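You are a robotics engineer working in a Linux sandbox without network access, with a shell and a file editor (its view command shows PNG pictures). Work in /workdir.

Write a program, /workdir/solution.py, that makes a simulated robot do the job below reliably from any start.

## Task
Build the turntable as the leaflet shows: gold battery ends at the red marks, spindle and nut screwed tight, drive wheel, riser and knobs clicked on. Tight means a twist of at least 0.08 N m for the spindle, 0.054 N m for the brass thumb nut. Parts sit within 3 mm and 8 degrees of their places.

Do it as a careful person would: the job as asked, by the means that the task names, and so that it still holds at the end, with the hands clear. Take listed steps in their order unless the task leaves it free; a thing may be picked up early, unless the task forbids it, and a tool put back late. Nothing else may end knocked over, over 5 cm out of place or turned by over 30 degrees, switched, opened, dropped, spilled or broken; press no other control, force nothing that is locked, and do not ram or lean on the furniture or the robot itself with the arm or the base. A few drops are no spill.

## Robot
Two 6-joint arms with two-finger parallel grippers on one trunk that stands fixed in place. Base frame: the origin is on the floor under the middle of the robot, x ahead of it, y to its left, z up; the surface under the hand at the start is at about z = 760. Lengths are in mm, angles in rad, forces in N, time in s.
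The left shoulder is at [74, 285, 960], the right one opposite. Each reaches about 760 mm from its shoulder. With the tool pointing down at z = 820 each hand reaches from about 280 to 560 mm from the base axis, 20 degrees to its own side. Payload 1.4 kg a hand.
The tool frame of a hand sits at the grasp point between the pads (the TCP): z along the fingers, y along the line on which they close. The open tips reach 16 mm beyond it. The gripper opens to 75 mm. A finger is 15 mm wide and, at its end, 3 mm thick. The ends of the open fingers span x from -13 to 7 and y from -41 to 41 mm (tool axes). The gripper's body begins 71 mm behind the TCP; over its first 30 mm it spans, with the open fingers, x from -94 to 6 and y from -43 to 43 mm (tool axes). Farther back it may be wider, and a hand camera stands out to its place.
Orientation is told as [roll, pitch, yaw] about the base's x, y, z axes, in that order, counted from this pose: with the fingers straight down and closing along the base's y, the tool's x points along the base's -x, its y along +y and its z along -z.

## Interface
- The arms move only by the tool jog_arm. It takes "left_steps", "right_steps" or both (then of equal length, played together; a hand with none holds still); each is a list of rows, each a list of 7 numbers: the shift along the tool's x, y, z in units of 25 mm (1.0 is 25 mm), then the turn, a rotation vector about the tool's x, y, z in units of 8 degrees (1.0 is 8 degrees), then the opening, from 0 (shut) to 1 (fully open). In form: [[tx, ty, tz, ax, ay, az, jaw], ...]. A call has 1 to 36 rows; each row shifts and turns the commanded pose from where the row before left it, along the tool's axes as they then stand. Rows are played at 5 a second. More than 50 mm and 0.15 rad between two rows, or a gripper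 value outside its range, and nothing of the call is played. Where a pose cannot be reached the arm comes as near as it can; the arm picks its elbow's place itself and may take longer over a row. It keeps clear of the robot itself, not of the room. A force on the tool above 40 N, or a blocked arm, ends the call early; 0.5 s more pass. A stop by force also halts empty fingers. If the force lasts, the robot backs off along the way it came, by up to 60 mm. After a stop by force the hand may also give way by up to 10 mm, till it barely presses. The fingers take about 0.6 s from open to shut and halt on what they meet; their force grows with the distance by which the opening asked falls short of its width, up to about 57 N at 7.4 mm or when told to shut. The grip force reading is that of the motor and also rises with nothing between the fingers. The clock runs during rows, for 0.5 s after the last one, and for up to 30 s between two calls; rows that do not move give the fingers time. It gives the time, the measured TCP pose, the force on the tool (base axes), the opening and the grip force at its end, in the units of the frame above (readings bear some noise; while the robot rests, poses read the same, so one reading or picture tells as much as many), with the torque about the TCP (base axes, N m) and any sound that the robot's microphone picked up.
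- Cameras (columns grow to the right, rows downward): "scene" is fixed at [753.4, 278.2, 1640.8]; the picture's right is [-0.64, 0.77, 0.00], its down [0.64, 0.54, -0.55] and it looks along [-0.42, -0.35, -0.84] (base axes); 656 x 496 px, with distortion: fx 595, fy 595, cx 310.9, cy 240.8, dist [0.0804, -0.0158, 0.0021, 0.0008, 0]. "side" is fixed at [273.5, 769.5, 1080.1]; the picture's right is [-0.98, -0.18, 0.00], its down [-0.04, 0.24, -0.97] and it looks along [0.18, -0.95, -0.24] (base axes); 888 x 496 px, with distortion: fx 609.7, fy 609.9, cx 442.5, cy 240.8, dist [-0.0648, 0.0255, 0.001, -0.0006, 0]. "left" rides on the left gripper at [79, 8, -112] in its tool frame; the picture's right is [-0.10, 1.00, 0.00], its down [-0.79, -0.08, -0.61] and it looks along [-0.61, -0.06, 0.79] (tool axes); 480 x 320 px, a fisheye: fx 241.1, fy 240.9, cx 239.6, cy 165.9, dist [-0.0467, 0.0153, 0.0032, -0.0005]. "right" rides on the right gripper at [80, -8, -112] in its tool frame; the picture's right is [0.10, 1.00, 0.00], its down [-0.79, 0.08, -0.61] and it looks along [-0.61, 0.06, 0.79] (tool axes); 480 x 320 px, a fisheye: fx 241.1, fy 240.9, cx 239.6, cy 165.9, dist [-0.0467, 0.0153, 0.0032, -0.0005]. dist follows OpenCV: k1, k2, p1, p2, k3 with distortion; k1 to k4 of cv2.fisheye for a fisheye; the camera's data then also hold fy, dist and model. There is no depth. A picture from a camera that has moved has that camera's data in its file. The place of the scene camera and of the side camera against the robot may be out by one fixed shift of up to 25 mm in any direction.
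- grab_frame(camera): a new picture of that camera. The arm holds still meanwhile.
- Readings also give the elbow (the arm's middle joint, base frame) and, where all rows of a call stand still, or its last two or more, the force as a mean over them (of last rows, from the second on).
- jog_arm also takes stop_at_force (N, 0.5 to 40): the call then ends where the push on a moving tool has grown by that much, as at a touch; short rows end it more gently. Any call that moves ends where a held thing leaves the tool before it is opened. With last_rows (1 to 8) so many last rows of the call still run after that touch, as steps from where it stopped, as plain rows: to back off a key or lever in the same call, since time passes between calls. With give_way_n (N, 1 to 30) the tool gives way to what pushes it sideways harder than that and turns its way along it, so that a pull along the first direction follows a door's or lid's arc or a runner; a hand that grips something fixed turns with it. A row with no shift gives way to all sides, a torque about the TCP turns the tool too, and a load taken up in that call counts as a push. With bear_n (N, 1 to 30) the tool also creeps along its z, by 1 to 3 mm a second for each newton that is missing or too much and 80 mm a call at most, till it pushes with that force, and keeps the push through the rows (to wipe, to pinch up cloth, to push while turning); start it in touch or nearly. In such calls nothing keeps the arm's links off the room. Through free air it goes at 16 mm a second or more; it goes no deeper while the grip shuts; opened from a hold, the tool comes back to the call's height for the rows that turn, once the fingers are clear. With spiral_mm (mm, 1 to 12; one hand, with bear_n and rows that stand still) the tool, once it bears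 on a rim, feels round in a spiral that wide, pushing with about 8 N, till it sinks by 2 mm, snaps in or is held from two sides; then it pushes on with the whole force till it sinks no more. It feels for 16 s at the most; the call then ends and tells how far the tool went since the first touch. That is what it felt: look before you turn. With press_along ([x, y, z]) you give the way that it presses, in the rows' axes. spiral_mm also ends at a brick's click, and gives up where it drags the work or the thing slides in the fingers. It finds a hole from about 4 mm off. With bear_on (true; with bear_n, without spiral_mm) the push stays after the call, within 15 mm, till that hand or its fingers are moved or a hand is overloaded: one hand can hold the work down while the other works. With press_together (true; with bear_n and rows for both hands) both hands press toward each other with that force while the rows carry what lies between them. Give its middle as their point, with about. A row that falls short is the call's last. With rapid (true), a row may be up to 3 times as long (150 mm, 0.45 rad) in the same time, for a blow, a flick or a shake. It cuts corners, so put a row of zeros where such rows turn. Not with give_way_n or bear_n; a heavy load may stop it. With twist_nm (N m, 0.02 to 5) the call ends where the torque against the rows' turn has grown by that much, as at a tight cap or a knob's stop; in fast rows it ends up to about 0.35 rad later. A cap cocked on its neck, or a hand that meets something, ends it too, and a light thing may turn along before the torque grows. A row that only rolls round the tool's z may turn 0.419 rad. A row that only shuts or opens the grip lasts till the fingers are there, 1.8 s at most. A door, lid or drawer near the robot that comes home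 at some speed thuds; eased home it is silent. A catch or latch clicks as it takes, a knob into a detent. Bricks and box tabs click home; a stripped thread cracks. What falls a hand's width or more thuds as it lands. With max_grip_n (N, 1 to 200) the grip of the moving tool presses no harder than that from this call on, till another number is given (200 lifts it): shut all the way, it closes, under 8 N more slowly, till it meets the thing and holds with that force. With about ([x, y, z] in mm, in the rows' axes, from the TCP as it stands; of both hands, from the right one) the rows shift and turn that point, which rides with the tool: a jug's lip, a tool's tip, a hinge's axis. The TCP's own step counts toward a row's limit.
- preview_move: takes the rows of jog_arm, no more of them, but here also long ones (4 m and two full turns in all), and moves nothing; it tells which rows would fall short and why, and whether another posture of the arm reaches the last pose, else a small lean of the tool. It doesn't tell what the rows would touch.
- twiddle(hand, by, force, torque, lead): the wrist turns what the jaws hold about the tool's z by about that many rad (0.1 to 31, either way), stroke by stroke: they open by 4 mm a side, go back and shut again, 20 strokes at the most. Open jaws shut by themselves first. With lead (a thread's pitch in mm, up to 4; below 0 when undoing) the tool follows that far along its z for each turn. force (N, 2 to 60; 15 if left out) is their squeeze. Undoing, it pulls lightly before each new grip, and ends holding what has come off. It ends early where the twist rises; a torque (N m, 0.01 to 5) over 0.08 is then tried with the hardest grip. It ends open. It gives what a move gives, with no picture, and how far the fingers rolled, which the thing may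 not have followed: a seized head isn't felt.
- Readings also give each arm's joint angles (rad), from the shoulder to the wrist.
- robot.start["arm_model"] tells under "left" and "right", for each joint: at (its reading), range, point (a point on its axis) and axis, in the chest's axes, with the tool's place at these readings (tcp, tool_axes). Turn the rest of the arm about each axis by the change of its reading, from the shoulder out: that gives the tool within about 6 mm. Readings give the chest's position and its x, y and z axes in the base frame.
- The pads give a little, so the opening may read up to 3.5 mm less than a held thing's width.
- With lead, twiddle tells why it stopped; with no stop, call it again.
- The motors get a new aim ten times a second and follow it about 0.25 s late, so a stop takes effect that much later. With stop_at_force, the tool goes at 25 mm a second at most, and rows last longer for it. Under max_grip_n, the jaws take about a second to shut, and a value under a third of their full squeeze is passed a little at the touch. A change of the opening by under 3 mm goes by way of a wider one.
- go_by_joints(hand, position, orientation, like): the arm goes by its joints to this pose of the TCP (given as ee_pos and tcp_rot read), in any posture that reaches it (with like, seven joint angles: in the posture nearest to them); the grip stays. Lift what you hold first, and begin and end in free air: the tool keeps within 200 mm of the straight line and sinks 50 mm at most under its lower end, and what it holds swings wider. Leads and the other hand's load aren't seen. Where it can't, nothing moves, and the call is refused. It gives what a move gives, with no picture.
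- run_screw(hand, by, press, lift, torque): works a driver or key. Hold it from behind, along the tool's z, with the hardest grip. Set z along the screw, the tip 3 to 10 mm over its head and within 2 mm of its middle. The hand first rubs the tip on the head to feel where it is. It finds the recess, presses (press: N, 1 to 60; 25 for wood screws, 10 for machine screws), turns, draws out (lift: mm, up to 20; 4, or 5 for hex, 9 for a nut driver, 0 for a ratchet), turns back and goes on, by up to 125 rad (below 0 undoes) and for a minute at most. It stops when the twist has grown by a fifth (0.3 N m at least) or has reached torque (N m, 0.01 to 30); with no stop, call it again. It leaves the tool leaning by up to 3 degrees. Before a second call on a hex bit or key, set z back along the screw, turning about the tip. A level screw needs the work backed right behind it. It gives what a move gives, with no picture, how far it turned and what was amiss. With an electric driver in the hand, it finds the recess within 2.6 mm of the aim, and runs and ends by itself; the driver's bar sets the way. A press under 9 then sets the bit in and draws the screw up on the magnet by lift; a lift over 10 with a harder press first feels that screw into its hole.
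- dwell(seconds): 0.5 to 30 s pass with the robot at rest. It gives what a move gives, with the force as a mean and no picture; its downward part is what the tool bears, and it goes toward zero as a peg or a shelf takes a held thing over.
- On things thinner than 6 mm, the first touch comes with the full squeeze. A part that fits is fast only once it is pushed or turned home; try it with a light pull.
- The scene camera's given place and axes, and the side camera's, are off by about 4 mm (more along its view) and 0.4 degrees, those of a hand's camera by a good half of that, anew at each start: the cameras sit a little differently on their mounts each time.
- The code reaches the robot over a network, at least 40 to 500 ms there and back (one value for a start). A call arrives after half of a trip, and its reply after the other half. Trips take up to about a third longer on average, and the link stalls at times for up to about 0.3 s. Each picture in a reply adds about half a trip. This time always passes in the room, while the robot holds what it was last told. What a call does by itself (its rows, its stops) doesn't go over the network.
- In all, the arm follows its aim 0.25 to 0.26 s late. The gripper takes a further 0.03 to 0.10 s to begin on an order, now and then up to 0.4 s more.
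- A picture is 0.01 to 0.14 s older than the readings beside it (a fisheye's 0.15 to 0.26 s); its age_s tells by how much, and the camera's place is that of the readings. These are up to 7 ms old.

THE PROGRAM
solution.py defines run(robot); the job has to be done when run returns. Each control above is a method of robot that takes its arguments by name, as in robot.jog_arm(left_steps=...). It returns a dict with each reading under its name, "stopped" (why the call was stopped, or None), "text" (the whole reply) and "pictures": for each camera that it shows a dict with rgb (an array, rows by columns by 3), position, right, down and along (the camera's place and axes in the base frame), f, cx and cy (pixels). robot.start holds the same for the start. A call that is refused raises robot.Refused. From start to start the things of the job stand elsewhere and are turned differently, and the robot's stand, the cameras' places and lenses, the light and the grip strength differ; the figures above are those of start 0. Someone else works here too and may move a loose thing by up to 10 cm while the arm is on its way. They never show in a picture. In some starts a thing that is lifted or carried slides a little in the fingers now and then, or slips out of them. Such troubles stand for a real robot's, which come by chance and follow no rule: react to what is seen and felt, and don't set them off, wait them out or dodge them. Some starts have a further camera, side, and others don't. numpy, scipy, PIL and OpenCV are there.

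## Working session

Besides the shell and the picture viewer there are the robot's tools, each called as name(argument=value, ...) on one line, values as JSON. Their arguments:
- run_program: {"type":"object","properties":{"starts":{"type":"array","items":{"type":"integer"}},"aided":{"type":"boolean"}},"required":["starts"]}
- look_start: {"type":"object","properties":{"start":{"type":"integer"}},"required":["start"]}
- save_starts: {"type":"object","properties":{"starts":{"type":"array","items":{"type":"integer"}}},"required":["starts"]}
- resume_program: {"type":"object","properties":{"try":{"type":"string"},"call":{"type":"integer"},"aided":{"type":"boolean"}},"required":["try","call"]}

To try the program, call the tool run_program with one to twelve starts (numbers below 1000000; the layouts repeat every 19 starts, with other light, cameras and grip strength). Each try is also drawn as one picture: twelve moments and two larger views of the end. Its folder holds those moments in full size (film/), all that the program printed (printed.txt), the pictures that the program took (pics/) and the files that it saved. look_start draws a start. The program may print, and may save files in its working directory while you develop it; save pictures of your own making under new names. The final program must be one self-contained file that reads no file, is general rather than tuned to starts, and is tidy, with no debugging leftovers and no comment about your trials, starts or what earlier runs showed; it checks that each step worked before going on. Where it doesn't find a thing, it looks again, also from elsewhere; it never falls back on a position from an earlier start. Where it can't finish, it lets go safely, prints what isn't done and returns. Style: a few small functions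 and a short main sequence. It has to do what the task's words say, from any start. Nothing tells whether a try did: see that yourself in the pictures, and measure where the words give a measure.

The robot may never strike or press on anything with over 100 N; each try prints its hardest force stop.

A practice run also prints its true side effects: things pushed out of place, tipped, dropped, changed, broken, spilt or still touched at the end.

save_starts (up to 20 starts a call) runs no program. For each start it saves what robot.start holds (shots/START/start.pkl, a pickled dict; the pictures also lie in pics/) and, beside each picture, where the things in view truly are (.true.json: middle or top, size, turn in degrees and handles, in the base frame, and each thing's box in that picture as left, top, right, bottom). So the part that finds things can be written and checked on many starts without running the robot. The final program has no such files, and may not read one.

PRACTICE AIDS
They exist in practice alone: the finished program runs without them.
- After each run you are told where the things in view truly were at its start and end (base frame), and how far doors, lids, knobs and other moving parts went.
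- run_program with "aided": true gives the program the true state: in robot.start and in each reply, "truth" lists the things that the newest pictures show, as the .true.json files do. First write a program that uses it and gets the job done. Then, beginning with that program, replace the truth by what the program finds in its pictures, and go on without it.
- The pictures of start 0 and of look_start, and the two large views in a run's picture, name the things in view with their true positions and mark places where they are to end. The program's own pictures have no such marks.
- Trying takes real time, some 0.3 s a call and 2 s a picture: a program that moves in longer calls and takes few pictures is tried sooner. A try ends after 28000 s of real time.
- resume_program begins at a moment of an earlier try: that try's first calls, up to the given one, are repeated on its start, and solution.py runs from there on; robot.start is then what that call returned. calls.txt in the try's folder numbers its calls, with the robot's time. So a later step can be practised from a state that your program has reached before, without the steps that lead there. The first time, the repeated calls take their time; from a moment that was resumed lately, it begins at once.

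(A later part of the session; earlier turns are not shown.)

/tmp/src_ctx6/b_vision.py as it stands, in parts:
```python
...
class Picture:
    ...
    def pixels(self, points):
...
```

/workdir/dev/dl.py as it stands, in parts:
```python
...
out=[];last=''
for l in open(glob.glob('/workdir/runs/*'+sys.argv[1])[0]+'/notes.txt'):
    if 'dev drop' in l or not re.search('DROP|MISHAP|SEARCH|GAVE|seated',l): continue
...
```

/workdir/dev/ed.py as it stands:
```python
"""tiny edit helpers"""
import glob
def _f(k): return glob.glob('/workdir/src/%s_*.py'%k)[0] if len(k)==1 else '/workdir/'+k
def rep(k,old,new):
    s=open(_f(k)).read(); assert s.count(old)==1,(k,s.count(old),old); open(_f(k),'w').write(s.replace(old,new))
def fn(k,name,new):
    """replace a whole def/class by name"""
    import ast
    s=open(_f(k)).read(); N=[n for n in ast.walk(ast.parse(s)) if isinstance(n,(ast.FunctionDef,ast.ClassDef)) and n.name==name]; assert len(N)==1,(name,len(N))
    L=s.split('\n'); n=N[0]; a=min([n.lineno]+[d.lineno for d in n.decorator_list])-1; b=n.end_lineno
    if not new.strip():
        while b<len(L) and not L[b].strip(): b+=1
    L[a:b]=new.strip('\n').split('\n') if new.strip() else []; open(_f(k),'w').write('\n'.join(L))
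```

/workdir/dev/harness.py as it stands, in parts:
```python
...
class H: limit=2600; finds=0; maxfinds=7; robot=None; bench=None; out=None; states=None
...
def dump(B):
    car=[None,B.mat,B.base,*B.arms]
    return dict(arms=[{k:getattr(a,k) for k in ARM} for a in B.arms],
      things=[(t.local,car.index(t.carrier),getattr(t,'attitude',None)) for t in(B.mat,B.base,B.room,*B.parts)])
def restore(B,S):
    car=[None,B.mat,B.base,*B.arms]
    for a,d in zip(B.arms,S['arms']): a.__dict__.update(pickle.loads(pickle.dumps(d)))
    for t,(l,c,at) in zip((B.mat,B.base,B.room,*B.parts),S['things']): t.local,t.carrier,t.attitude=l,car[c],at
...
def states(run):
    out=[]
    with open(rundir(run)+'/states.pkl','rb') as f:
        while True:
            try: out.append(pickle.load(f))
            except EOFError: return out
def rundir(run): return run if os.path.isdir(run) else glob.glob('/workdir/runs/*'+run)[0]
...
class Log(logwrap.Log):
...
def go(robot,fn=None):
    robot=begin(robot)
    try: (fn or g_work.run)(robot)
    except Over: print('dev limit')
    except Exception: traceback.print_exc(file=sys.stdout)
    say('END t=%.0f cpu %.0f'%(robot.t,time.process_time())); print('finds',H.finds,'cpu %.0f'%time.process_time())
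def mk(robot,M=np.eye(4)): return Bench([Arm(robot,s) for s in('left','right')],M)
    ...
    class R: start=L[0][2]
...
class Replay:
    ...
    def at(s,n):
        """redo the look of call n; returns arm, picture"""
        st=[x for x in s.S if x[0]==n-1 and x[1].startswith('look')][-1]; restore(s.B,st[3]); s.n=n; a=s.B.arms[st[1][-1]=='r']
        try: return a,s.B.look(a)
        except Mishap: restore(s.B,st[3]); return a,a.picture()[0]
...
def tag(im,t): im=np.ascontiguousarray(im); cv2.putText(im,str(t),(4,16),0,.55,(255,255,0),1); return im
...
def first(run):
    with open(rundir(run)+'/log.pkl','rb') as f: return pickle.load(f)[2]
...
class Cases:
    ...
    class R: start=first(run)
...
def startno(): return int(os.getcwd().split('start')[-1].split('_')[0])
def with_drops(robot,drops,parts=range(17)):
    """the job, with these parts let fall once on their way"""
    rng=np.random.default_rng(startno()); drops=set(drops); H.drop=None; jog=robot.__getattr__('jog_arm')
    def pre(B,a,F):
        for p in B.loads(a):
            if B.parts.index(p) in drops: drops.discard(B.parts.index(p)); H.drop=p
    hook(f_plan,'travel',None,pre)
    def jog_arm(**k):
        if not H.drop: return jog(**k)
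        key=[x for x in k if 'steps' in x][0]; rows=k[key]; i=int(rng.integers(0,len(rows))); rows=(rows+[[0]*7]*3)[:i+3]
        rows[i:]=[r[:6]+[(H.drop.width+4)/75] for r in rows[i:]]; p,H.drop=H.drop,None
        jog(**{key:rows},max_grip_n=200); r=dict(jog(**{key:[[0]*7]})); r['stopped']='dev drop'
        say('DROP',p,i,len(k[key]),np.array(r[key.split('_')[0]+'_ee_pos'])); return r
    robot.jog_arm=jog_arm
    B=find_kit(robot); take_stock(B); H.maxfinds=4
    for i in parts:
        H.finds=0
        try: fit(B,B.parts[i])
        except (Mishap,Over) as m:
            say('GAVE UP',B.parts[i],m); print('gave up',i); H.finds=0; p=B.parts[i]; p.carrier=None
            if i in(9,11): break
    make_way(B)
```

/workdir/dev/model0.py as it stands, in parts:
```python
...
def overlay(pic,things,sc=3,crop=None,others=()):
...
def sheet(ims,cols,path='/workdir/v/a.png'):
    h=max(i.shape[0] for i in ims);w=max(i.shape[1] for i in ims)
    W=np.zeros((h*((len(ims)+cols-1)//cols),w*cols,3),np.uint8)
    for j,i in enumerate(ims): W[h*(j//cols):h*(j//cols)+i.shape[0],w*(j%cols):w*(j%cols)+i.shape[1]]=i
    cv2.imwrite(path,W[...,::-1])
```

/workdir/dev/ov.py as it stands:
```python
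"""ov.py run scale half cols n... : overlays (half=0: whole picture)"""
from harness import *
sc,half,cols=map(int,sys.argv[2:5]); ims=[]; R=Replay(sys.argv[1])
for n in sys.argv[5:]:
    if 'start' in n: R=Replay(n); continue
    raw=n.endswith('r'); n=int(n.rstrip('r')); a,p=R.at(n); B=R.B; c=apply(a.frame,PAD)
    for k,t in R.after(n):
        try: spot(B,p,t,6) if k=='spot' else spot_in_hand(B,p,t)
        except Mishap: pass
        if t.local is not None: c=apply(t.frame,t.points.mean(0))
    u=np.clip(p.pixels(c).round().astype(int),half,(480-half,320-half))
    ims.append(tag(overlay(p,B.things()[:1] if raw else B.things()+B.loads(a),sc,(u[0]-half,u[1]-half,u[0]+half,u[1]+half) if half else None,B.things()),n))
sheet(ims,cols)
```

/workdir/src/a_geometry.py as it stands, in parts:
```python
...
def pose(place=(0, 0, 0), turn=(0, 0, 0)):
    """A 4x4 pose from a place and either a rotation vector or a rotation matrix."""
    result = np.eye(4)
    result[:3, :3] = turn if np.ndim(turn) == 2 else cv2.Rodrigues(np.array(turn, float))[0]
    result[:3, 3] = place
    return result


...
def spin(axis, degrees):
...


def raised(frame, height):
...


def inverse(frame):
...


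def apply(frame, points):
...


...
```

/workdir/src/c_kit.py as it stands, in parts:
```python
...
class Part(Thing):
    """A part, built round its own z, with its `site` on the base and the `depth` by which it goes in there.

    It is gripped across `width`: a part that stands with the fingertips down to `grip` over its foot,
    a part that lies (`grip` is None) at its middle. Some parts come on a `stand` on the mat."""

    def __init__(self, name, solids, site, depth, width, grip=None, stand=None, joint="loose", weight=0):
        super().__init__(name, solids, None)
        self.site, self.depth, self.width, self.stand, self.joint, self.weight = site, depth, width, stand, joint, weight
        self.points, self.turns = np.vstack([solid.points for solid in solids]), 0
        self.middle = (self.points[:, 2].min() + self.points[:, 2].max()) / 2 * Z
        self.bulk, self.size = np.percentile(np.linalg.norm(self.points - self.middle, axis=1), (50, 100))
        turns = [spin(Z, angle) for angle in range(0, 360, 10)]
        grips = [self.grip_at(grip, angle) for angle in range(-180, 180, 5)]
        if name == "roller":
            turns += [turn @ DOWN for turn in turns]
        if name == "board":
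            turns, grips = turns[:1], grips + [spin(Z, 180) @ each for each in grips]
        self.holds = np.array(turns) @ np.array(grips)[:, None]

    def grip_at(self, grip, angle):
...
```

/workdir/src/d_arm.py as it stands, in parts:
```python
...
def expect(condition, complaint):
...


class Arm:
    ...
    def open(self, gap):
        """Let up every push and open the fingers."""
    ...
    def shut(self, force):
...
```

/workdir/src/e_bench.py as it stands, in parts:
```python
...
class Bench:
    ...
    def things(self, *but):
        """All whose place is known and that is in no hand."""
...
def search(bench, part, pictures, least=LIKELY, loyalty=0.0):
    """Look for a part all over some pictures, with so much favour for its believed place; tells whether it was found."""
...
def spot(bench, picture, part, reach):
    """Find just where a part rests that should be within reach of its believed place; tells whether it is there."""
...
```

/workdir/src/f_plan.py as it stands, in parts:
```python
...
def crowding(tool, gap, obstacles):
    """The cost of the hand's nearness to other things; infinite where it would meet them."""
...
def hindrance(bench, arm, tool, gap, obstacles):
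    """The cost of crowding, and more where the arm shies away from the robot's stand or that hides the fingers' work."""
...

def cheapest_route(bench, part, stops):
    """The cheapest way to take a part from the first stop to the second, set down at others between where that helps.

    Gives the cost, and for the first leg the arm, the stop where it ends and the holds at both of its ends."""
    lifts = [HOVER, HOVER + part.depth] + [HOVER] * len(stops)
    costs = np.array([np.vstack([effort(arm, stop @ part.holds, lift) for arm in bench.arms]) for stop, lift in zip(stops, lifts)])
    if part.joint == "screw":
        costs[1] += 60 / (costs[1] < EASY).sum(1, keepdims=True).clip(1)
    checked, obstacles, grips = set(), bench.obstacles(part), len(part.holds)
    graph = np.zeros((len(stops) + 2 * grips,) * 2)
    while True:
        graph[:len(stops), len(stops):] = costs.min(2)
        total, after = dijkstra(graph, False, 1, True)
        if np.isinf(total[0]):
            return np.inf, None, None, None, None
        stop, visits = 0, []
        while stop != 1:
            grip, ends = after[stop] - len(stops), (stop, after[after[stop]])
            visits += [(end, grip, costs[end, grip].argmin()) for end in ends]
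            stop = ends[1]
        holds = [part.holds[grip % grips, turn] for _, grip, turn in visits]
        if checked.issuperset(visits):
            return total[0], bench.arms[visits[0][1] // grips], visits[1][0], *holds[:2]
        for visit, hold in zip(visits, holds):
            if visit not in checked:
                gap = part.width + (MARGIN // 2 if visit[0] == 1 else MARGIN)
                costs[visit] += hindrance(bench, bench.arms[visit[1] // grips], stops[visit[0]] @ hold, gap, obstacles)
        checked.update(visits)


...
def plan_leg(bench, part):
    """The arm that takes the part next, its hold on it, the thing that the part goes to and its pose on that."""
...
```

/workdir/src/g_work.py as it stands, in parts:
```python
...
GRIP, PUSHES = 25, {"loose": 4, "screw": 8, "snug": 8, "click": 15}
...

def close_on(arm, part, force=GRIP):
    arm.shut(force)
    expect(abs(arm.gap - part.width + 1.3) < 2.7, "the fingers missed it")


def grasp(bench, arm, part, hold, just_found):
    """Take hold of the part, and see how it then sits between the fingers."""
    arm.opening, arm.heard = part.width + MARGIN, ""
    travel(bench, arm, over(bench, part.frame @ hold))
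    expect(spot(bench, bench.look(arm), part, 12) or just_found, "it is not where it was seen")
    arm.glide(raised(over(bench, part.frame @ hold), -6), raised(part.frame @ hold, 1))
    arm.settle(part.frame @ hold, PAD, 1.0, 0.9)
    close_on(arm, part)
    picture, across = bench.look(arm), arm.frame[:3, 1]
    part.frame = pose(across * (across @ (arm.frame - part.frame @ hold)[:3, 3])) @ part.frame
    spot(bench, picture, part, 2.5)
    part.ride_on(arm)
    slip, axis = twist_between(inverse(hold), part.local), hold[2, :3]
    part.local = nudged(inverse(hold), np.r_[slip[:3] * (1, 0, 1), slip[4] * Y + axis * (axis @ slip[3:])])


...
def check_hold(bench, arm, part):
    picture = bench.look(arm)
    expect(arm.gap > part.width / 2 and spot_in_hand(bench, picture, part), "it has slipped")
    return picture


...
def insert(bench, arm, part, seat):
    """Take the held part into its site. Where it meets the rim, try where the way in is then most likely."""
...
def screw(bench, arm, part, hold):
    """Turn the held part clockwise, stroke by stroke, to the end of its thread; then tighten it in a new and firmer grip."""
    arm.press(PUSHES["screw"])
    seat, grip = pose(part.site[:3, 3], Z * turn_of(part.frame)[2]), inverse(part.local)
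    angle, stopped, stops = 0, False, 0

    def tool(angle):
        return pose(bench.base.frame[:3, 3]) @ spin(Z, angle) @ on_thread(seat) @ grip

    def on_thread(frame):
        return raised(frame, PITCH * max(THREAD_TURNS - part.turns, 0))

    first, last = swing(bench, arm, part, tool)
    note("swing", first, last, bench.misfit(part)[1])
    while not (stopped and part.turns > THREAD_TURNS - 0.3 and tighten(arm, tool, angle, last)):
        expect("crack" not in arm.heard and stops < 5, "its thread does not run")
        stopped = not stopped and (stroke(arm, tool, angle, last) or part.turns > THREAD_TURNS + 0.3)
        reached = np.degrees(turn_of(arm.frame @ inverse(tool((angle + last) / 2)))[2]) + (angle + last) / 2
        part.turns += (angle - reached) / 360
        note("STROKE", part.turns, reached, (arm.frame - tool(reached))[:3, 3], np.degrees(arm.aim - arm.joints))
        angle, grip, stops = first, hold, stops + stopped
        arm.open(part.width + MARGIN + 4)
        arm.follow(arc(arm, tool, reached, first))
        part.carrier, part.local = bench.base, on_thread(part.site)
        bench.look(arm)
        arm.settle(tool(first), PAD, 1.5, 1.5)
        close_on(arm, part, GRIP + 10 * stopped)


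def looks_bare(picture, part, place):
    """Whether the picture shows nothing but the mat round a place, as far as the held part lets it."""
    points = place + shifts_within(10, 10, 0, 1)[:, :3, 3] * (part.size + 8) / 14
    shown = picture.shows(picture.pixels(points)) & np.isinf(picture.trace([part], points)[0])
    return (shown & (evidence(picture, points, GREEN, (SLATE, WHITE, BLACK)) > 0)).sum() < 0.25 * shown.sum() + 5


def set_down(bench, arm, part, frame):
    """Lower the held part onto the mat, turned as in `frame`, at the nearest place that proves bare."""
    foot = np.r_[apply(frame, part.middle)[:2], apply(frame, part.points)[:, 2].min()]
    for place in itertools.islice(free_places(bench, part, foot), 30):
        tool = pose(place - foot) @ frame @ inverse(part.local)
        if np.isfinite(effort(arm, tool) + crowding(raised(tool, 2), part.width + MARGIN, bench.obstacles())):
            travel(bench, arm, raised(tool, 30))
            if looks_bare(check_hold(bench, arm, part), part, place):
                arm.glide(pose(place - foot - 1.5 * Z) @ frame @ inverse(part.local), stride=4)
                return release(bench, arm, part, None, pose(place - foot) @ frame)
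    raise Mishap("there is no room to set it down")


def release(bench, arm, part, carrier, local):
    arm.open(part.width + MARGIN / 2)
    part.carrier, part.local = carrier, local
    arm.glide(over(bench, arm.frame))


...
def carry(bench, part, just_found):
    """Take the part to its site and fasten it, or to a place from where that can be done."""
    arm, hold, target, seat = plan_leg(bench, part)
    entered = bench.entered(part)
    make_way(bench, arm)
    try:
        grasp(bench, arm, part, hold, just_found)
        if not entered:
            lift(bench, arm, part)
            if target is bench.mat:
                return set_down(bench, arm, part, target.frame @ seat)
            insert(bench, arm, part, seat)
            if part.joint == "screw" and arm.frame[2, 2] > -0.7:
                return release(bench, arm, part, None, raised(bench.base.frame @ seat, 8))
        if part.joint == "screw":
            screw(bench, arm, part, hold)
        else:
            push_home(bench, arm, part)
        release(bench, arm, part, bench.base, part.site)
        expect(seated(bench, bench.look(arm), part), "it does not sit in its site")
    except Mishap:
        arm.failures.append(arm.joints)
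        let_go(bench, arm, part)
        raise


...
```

View /workdir/runs/024_start1010/film.png

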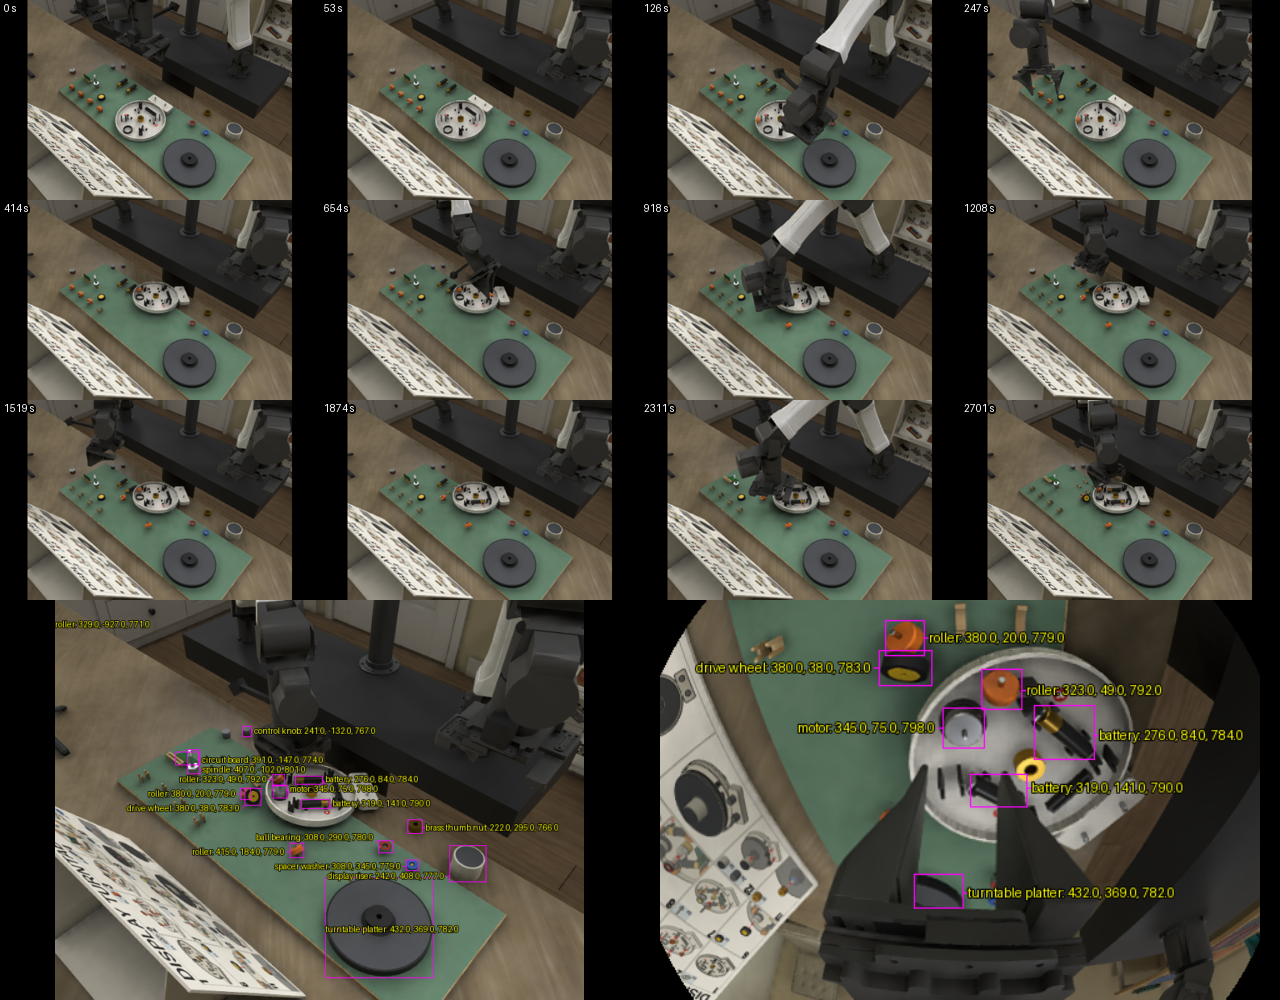

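```bash
cd /workdir/dev; cat > sp.py <<'EOF'
"""sp.py run:n ... : the last two pictures before the search at call n, with the pose found"""
from harness import *
ims=[]; half=40; RR={}
for a in sys.argv[1:]:
    run,n=a.split(':'); n=int(n); R=RR.setdefault(run,None) or Replay(run); RR={run:R}; H.robot=R; B=R.B; H.out=open(os.devnull,'w')
    st=[x for x in R.S if x[0]==n and x[1]=='search'][0]; part=B.parts[st[2]]
    ns=[x[0]+1 for x in R.S if x[1].startswith('look') and x[0]<n][-2:]; P=[R.at(m)[1] for m in ns]; H.out=sys.stdout
    search(B,part,P,0.1)
    for m,p in zip(ns,P):
        c=apply(part.frame,part.middle); u=np.clip(p.pixels(c).round().astype(int),half,(480-half,320-half))
        ims.append(tag(overlay(p,[part] if m==ns[0] else [B.mat],3,(u[0]-half,u[1]-half,u[0]+half,u[1]+half),B.things()),run[-4:]+':%d'%m))
sheet(ims,6)
EOF
python sp.py start1013:57 start1013:779 start1013:659 start1007:653 start1007:1633 start1019:871 start1019:806 start1019:518 start1019:554
```

```text
#57 SEARCH roller 2 1.28 [85.3,-142.1,32.1] tilt 14  cpu 0.6
#779 SEARCH spindle 2 0.55 [52.7,-32.9,49.] tilt 0  cpu 1.2
#659 SEARCH motor 2 1.29 [-5.8,-201.2,19.1] tilt 8  cpu 0.5
#653 SEARCH motor 2 0.83 [42.,-366.9,12.5] tilt 0  cpu 0.8
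#1633 SEARCH spindle 2 0.65 [106.8,-25.3,17.5] tilt 99  cpu 1.5
#871 SEARCH spindle 2 0.68 [-36.,-41.8,27.5] tilt 99  cpu 1.9
#806 SEARCH spindle 2 0.84 [3.,-217.1,17.5] tilt 99  cpu 1.8
#518 SEARCH motor 2 0.70 [-69.4,-34.8,37.8] tilt 138  cpu 2.3
#554 SEARCH motor 2 0.69 [73.2,0.5,31.5] tilt 0 ENTERED cpu 2.1
```

View /workdir/v/a.png

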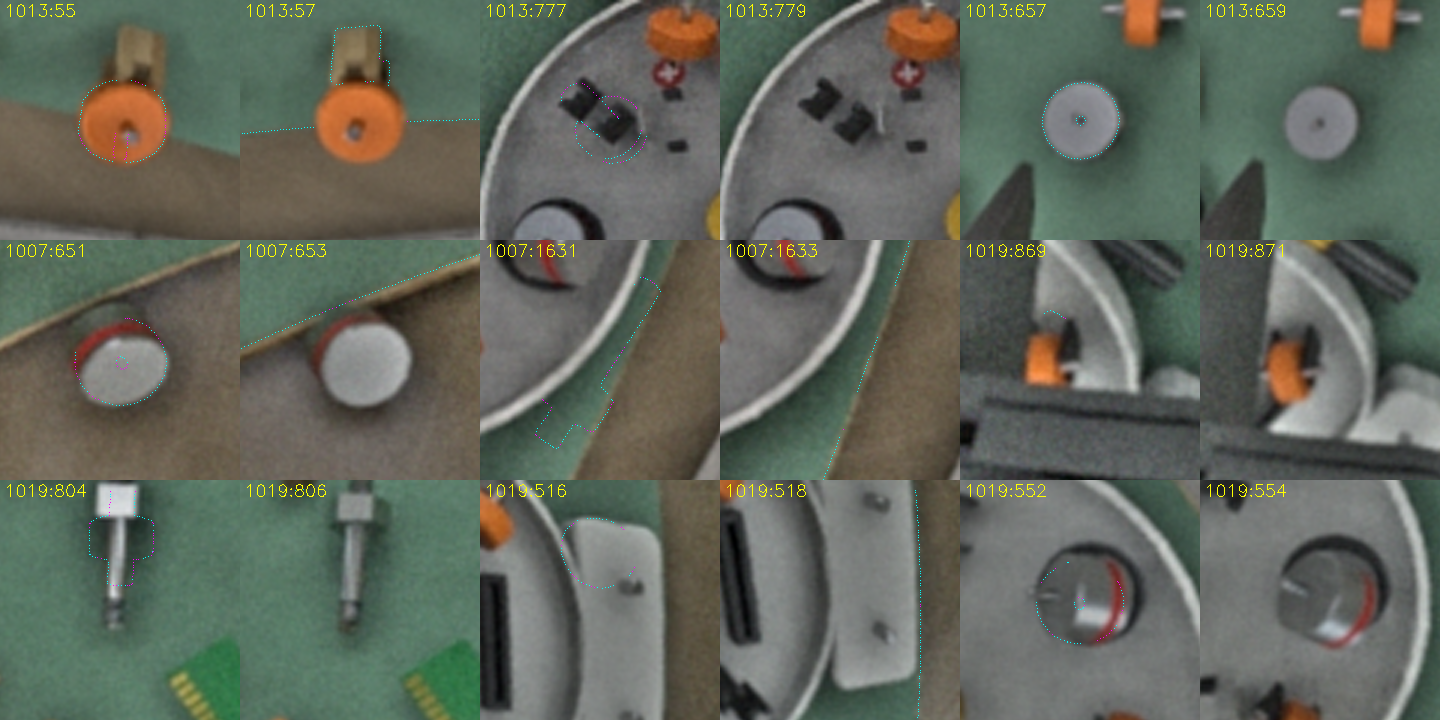

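```bash
cd /workdir/dev; python ov.py start1013 2 90 4 74 78 86 92 >/dev/null; echo ok
```

```text
ok
```

View /workdir/v/a.png

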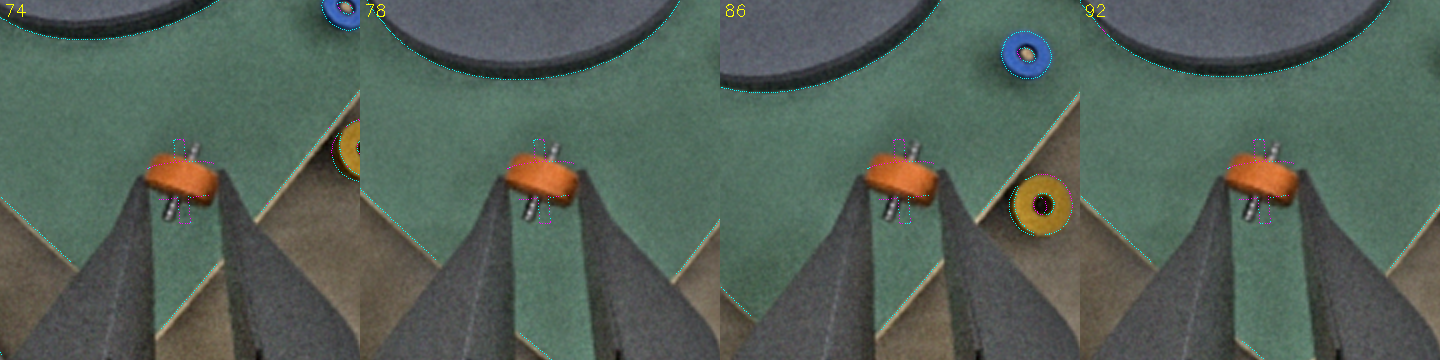

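```bash
cd /workdir/dev; rm -rf /tmp/src_ctx7; cp -r ../src /tmp/src_ctx7; python - <<'EOF'
from ed import *
rep('c','''    It is gripped across `width`: a part that stands with the fingertips down to `grip` over its foot,
    a part that lies (`grip` is None) at its middle. Some parts come on a `stand` on the mat."""''','''    It is gripped across `width`: a part that stands with the fingertips down to `grip` over its foot,
    a part that lies (`grip` is None) at its middle. The last two grips take it by its ends, to get it out
    of a tight spot. Some parts come on a `stand` on the mat."""''')
rep('c','''        self.holds = np.array(turns) @ np.array(grips)[:, None]
''','''        grips += [pose(self.middle) @ spin(X, angle) @ pose(-PAD) for angle in (90, -90)]
        self.holds = np.array(turns) @ np.array(grips)[:, None]

    def width_in(self, hold):
        return round(np.ptp(self.points[:, 2])) if abs(hold[2, 1]) > 0.5 else self.width
''')
rep('f','''def cheapest_route(''','''def roomiest_grip(bench, arm, part, hold):
    """The cost, the hold and the opening for a grip on the part where it is: in a tight spot, higher up or less open."""
    width, obstacles, best = part.width_in(hold), bench.obstacles(part), (np.inf, hold, OPEN)
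    for cost, rise, margin in ((0, 0, MARGIN), (3, 0, MARGIN // 2), (5, 2.5, MARGIN), (8, 2.5, MARGIN // 2)):
        tool = raised(part.frame @ hold, rise)
        if cost < best[0] and np.isfinite(crowding(tool, width, obstacles)):
            cost += hindrance(bench, arm, tool, width + margin, obstacles)
            best = min(best, (cost, inverse(part.frame) @ tool, width + margin), key=lambda grip: grip[0])
    return best


def cheapest_route(''')
rep('f','''    if part.joint == "screw":
        costs[1] +=''','''    costs[0, [grips - 2, grips - 1, -2, -1]] += 4
    costs[1, [grips - 2, grips - 1, -2, -1]] = np.inf
    if part.joint == "screw":
        costs[1] +=''')
rep('f','''    lifts = [HOVER, HOVER + part.depth] + [HOVER] * len(stops)
''','''    checked, obstacles, grips = set(), bench.obstacles(part), len(part.holds)
    lifts = [HOVER, HOVER + part.depth] + [HOVER] * len(stops)
''')
rep('f','''    checked, obstacles, grips = set(), bench.obstacles(part), len(part.holds)
    graph''','''    graph''')
rep('f','''            if visit not in checked:
                gap = part.width + (MARGIN // 2 if visit[0] == 1 else MARGIN)
                costs[visit] += hindrance(bench, bench.arms[visit[1] // grips], stops[visit[0]] @ hold, gap, obstacles)
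''','''            stop, arm = visit[0], bench.arms[visit[1] // grips]
            if visit not in checked and stop == 0:
                costs[visit] += roomiest_grip(bench, arm, part, hold)[0]
            elif visit not in checked:
                gap = part.width_in(hold) + (MARGIN // 2 if stop == 1 else MARGIN)
                costs[visit] += hindrance(bench, arm, stops[stop] @ hold, gap, obstacles)
''')
fn('g','close_on','''
def close_on(arm, width, force=GRIP):
    arm.shut(force)
    expect(abs(arm.gap - width + 1.3) < 2.7, "the fingers missed it")
''')
rep('g','''    arm.opening, arm.heard = part.width + MARGIN, ""
''','''    _, hold, arm.opening = roomiest_grip(bench, arm, part, hold)
    arm.heard = ""
''')
rep('g','''    close_on(arm, part)
''','''    close_on(arm, part.width_in(hold))
''')
rep('g','close_on(arm, part, GRIP + 10 * stopped)','close_on(arm, part.width, GRIP + 10 * stopped)')
rep('g','arm.gap > part.width / 2 and','arm.gap > 5 and')
rep('g','.sum() < 0.25 * shown.sum() + 5','.sum() < 70')
rep('g','crowding(raised(tool, 2), part.width + MARGIN, bench.obstacles())','crowding(raised(tool, 2), round(arm.gap) + MARGIN, bench.obstacles())')
rep('g','''    arm.open(part.width + MARGIN / 2)
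    part.carrier''','''    arm.open(arm.gap + 1.5 + MARGIN / 2)
    part.carrier''')
EOF
cat > t85.py <<'EOF'
"""replan at run:n"""
from harness import *
for a in sys.argv[1:]:
    run,n=a.split(':'); n=int(n); S=states(run)
    class R: start=first(run); t=0
    R.n=n; H.robot=R; B=mk(R); H.out=sys.stdout
    st=[x for x in S if x[0]==n and x[1]=='plan'][0]; restore(B,st[3]); p=B.parts[st[2]]; t=time.time()
    try:
        arm,hold,target,seat=plan_leg(B,p); c,h,o=roomiest_grip(B,arm,p,hold); print('     ',a,'cost %.1f'%c,'ends' if abs(hold[2,1])>.5 else '','rise %.1f'%np.linalg.norm((h-hold)[:3,3]),'margin',o-p.width_in(hold),'%.1f s'%(time.time()-t))
    except Mishap: print('     ',a,'%.1f s'%(time.time()-t))
EOF
python t85.py start1013:163 start1013:214 start1013:554 start1013:612 start1013:736 start1010:69 > /tmp/o1 & python t85.py start1019:60 start1019:110 start1019:268 start1019:395 start1019:470 start1010:727 start1010:95 start1010:595; wait; cat /tmp/o1
```

```text
#60 PLAN roller 0 left (-10, -74) mat (0, -90) t=0
      start1019:60 cost 5.3 ends rise 0.0 margin 6 48.4 s
#110 PLAN roller 1 left (10, -96) mat (0, -90) t=0
      start1019:110 cost 0.0 ends rise 0.0 margin 12 36.4 s
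#268 PLAN battery 4 right (40, 85) mat (0, -45) t=0
      start1019:268 cost 7.6 ends rise 2.5 margin 12 25.6 s
#395 PLAN battery 5 left (0, -98) mat (0, -90) t=0
      start1019:395 cost 0.9 ends rise 0.0 margin 12 27.8 s
#470   MISHAP in plan_leg no hand can take it to its place
      start1019:470 0.2 s
#727   MISHAP in plan_leg no hand can take it to its place
      start1010:727 0.1 s
#95 PLAN roller 0 left (11, -54) base (11, 45) t=0
      start1010:95 cost 11.6  rise 2.5 margin 6 13.4 s
#595 PLAN battery 4 right (-10, -2) base (0, 142) t=0
      start1010:595 cost 0.2  rise 0.0 margin 12 0.6 s
#163 PLAN roller 1 right (32, 7) mat (-36, 135) t=0
      start1013:163 cost 15.1  rise 2.5 margin 6 30.4 s
#214 PLAN roller 2 left (36, 0) base (40, -45) t=0
      start1013:214 cost 5.6  rise 2.5 margin 12 17.9 s
#554 PLAN battery 5 left (20, -100) mat (0, -90) t=0
      start1013:554 cost 1.3 ends rise 0.0 margin 12 21.5 s
#612   MISHAP in plan_leg no hand can take it to its place
      start1013:612 0.0 s
#736 PLAN wheel 8 left (25, -60) base (25, -20) t=0
      start1013:736 cost 7.6  rise 2.5 margin 12 6.8 s
#69   MISHAP in plan_leg no hand can take it to its place
      start1010:69 44.5 s
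```

```bash
cd /workdir/dev; python - <<'EOF'
from ed import *
rep('dev/harness.py','drops=set(drops);','drops=list(drops);')
rep('dev/harness.py','drops.discard(','drops.remove(')
rep('dev/harness.py','H.maxfinds=4','H.maxfinds=5')
EOF
cat > ../solution.py <<'EOF'
import sys; sys.path.insert(0,'/workdir/dev')
from harness import *
def run(robot):
    n=startno()
    if n<1000: go(robot)
    elif n<2000: H.limit=2000; go(robot,lambda r:with_drops(r,range(17),[0,1,2,3,4,5,7,8,14,15]))
    else: H.limit=2200; go(robot,lambda r:with_drops(r,range(10,17),[0,1,2,3,*range(9,17)]))
EOF
cat > t86.py <<'EOF'
"""collect search cases: pictures + state + later truth"""
from harness import *
import re
for run in sys.argv[1:]:
  try:
    R=Replay(run); H.out=open(os.devnull,'w'); B=R.B
    lines=open(rundir(run)+'/notes.txt').read().split('\n'); num=lambda l:int(l.split()[0][1:])
    SL=[l for l in lines if ' SEARCH ' in l]; SS=[(i,x) for i,x in enumerate(R.S) if x[1]=='search']
    looks=[num(l) for l in lines if '  look ' in l and 'MISHAP' not in l]; shuts=[num(l) for l in lines if '  shut ' in l]; missed=[num(l) for l in lines if 'missed it' in l]
    pics={}; cases=[]
    for l,(i,x) in zip(SL,SS):
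        k=int(l.split()[3]); ns=[n for n in looks if n<=x[0]][-k:] if k else []
        for n in ns:
            if n not in pics: p=R.at(n)[1]; pics[n]=(R.L[n][2],p.frame,np.packbits(p.blind))
        nxt=[y for y in R.S[i:] if y[1]=='spot' and y[2]==x[2] and y[0]-1 in shuts]; truth=None
        plans=[y[0] for y in R.S[i:] if y[1]=='plan' and y[2]==x[2]]
        if nxt and not [m for m in missed if plans[0]<m<nxt[0][0]]: restore(B,nxt[0][3]); truth=B.parts[x[2]].frame
        cases.append((x[0],x[2],ns,x[3],truth))
    pickle.dump((run,pics,cases),open('/tmp/sc_%s.pkl'%run,'wb')); print(run,len(cases),flush=True)
  except Exception as e: print(run,'failed',repr(e))
EOF
nohup nice python t86.py 021_start33 021_start36 022_start21 022_start32 022_start43 022_start73 023_start51 023_start52 023_start55 023_start64 024_start50 024_start62 024_start70 024_start92 024_start1007 024_start1013 024_start1019 > /tmp/o86 2>&1 &
python -c "print([ (n,n%19) for n in (1027,1035,2004,2013,40,41,42,44)])"
```

```text
[(1027, 1), (1035, 9), (2004, 9), (2013, 18), (40, 2), (41, 3), (42, 4), (44, 6)]
```

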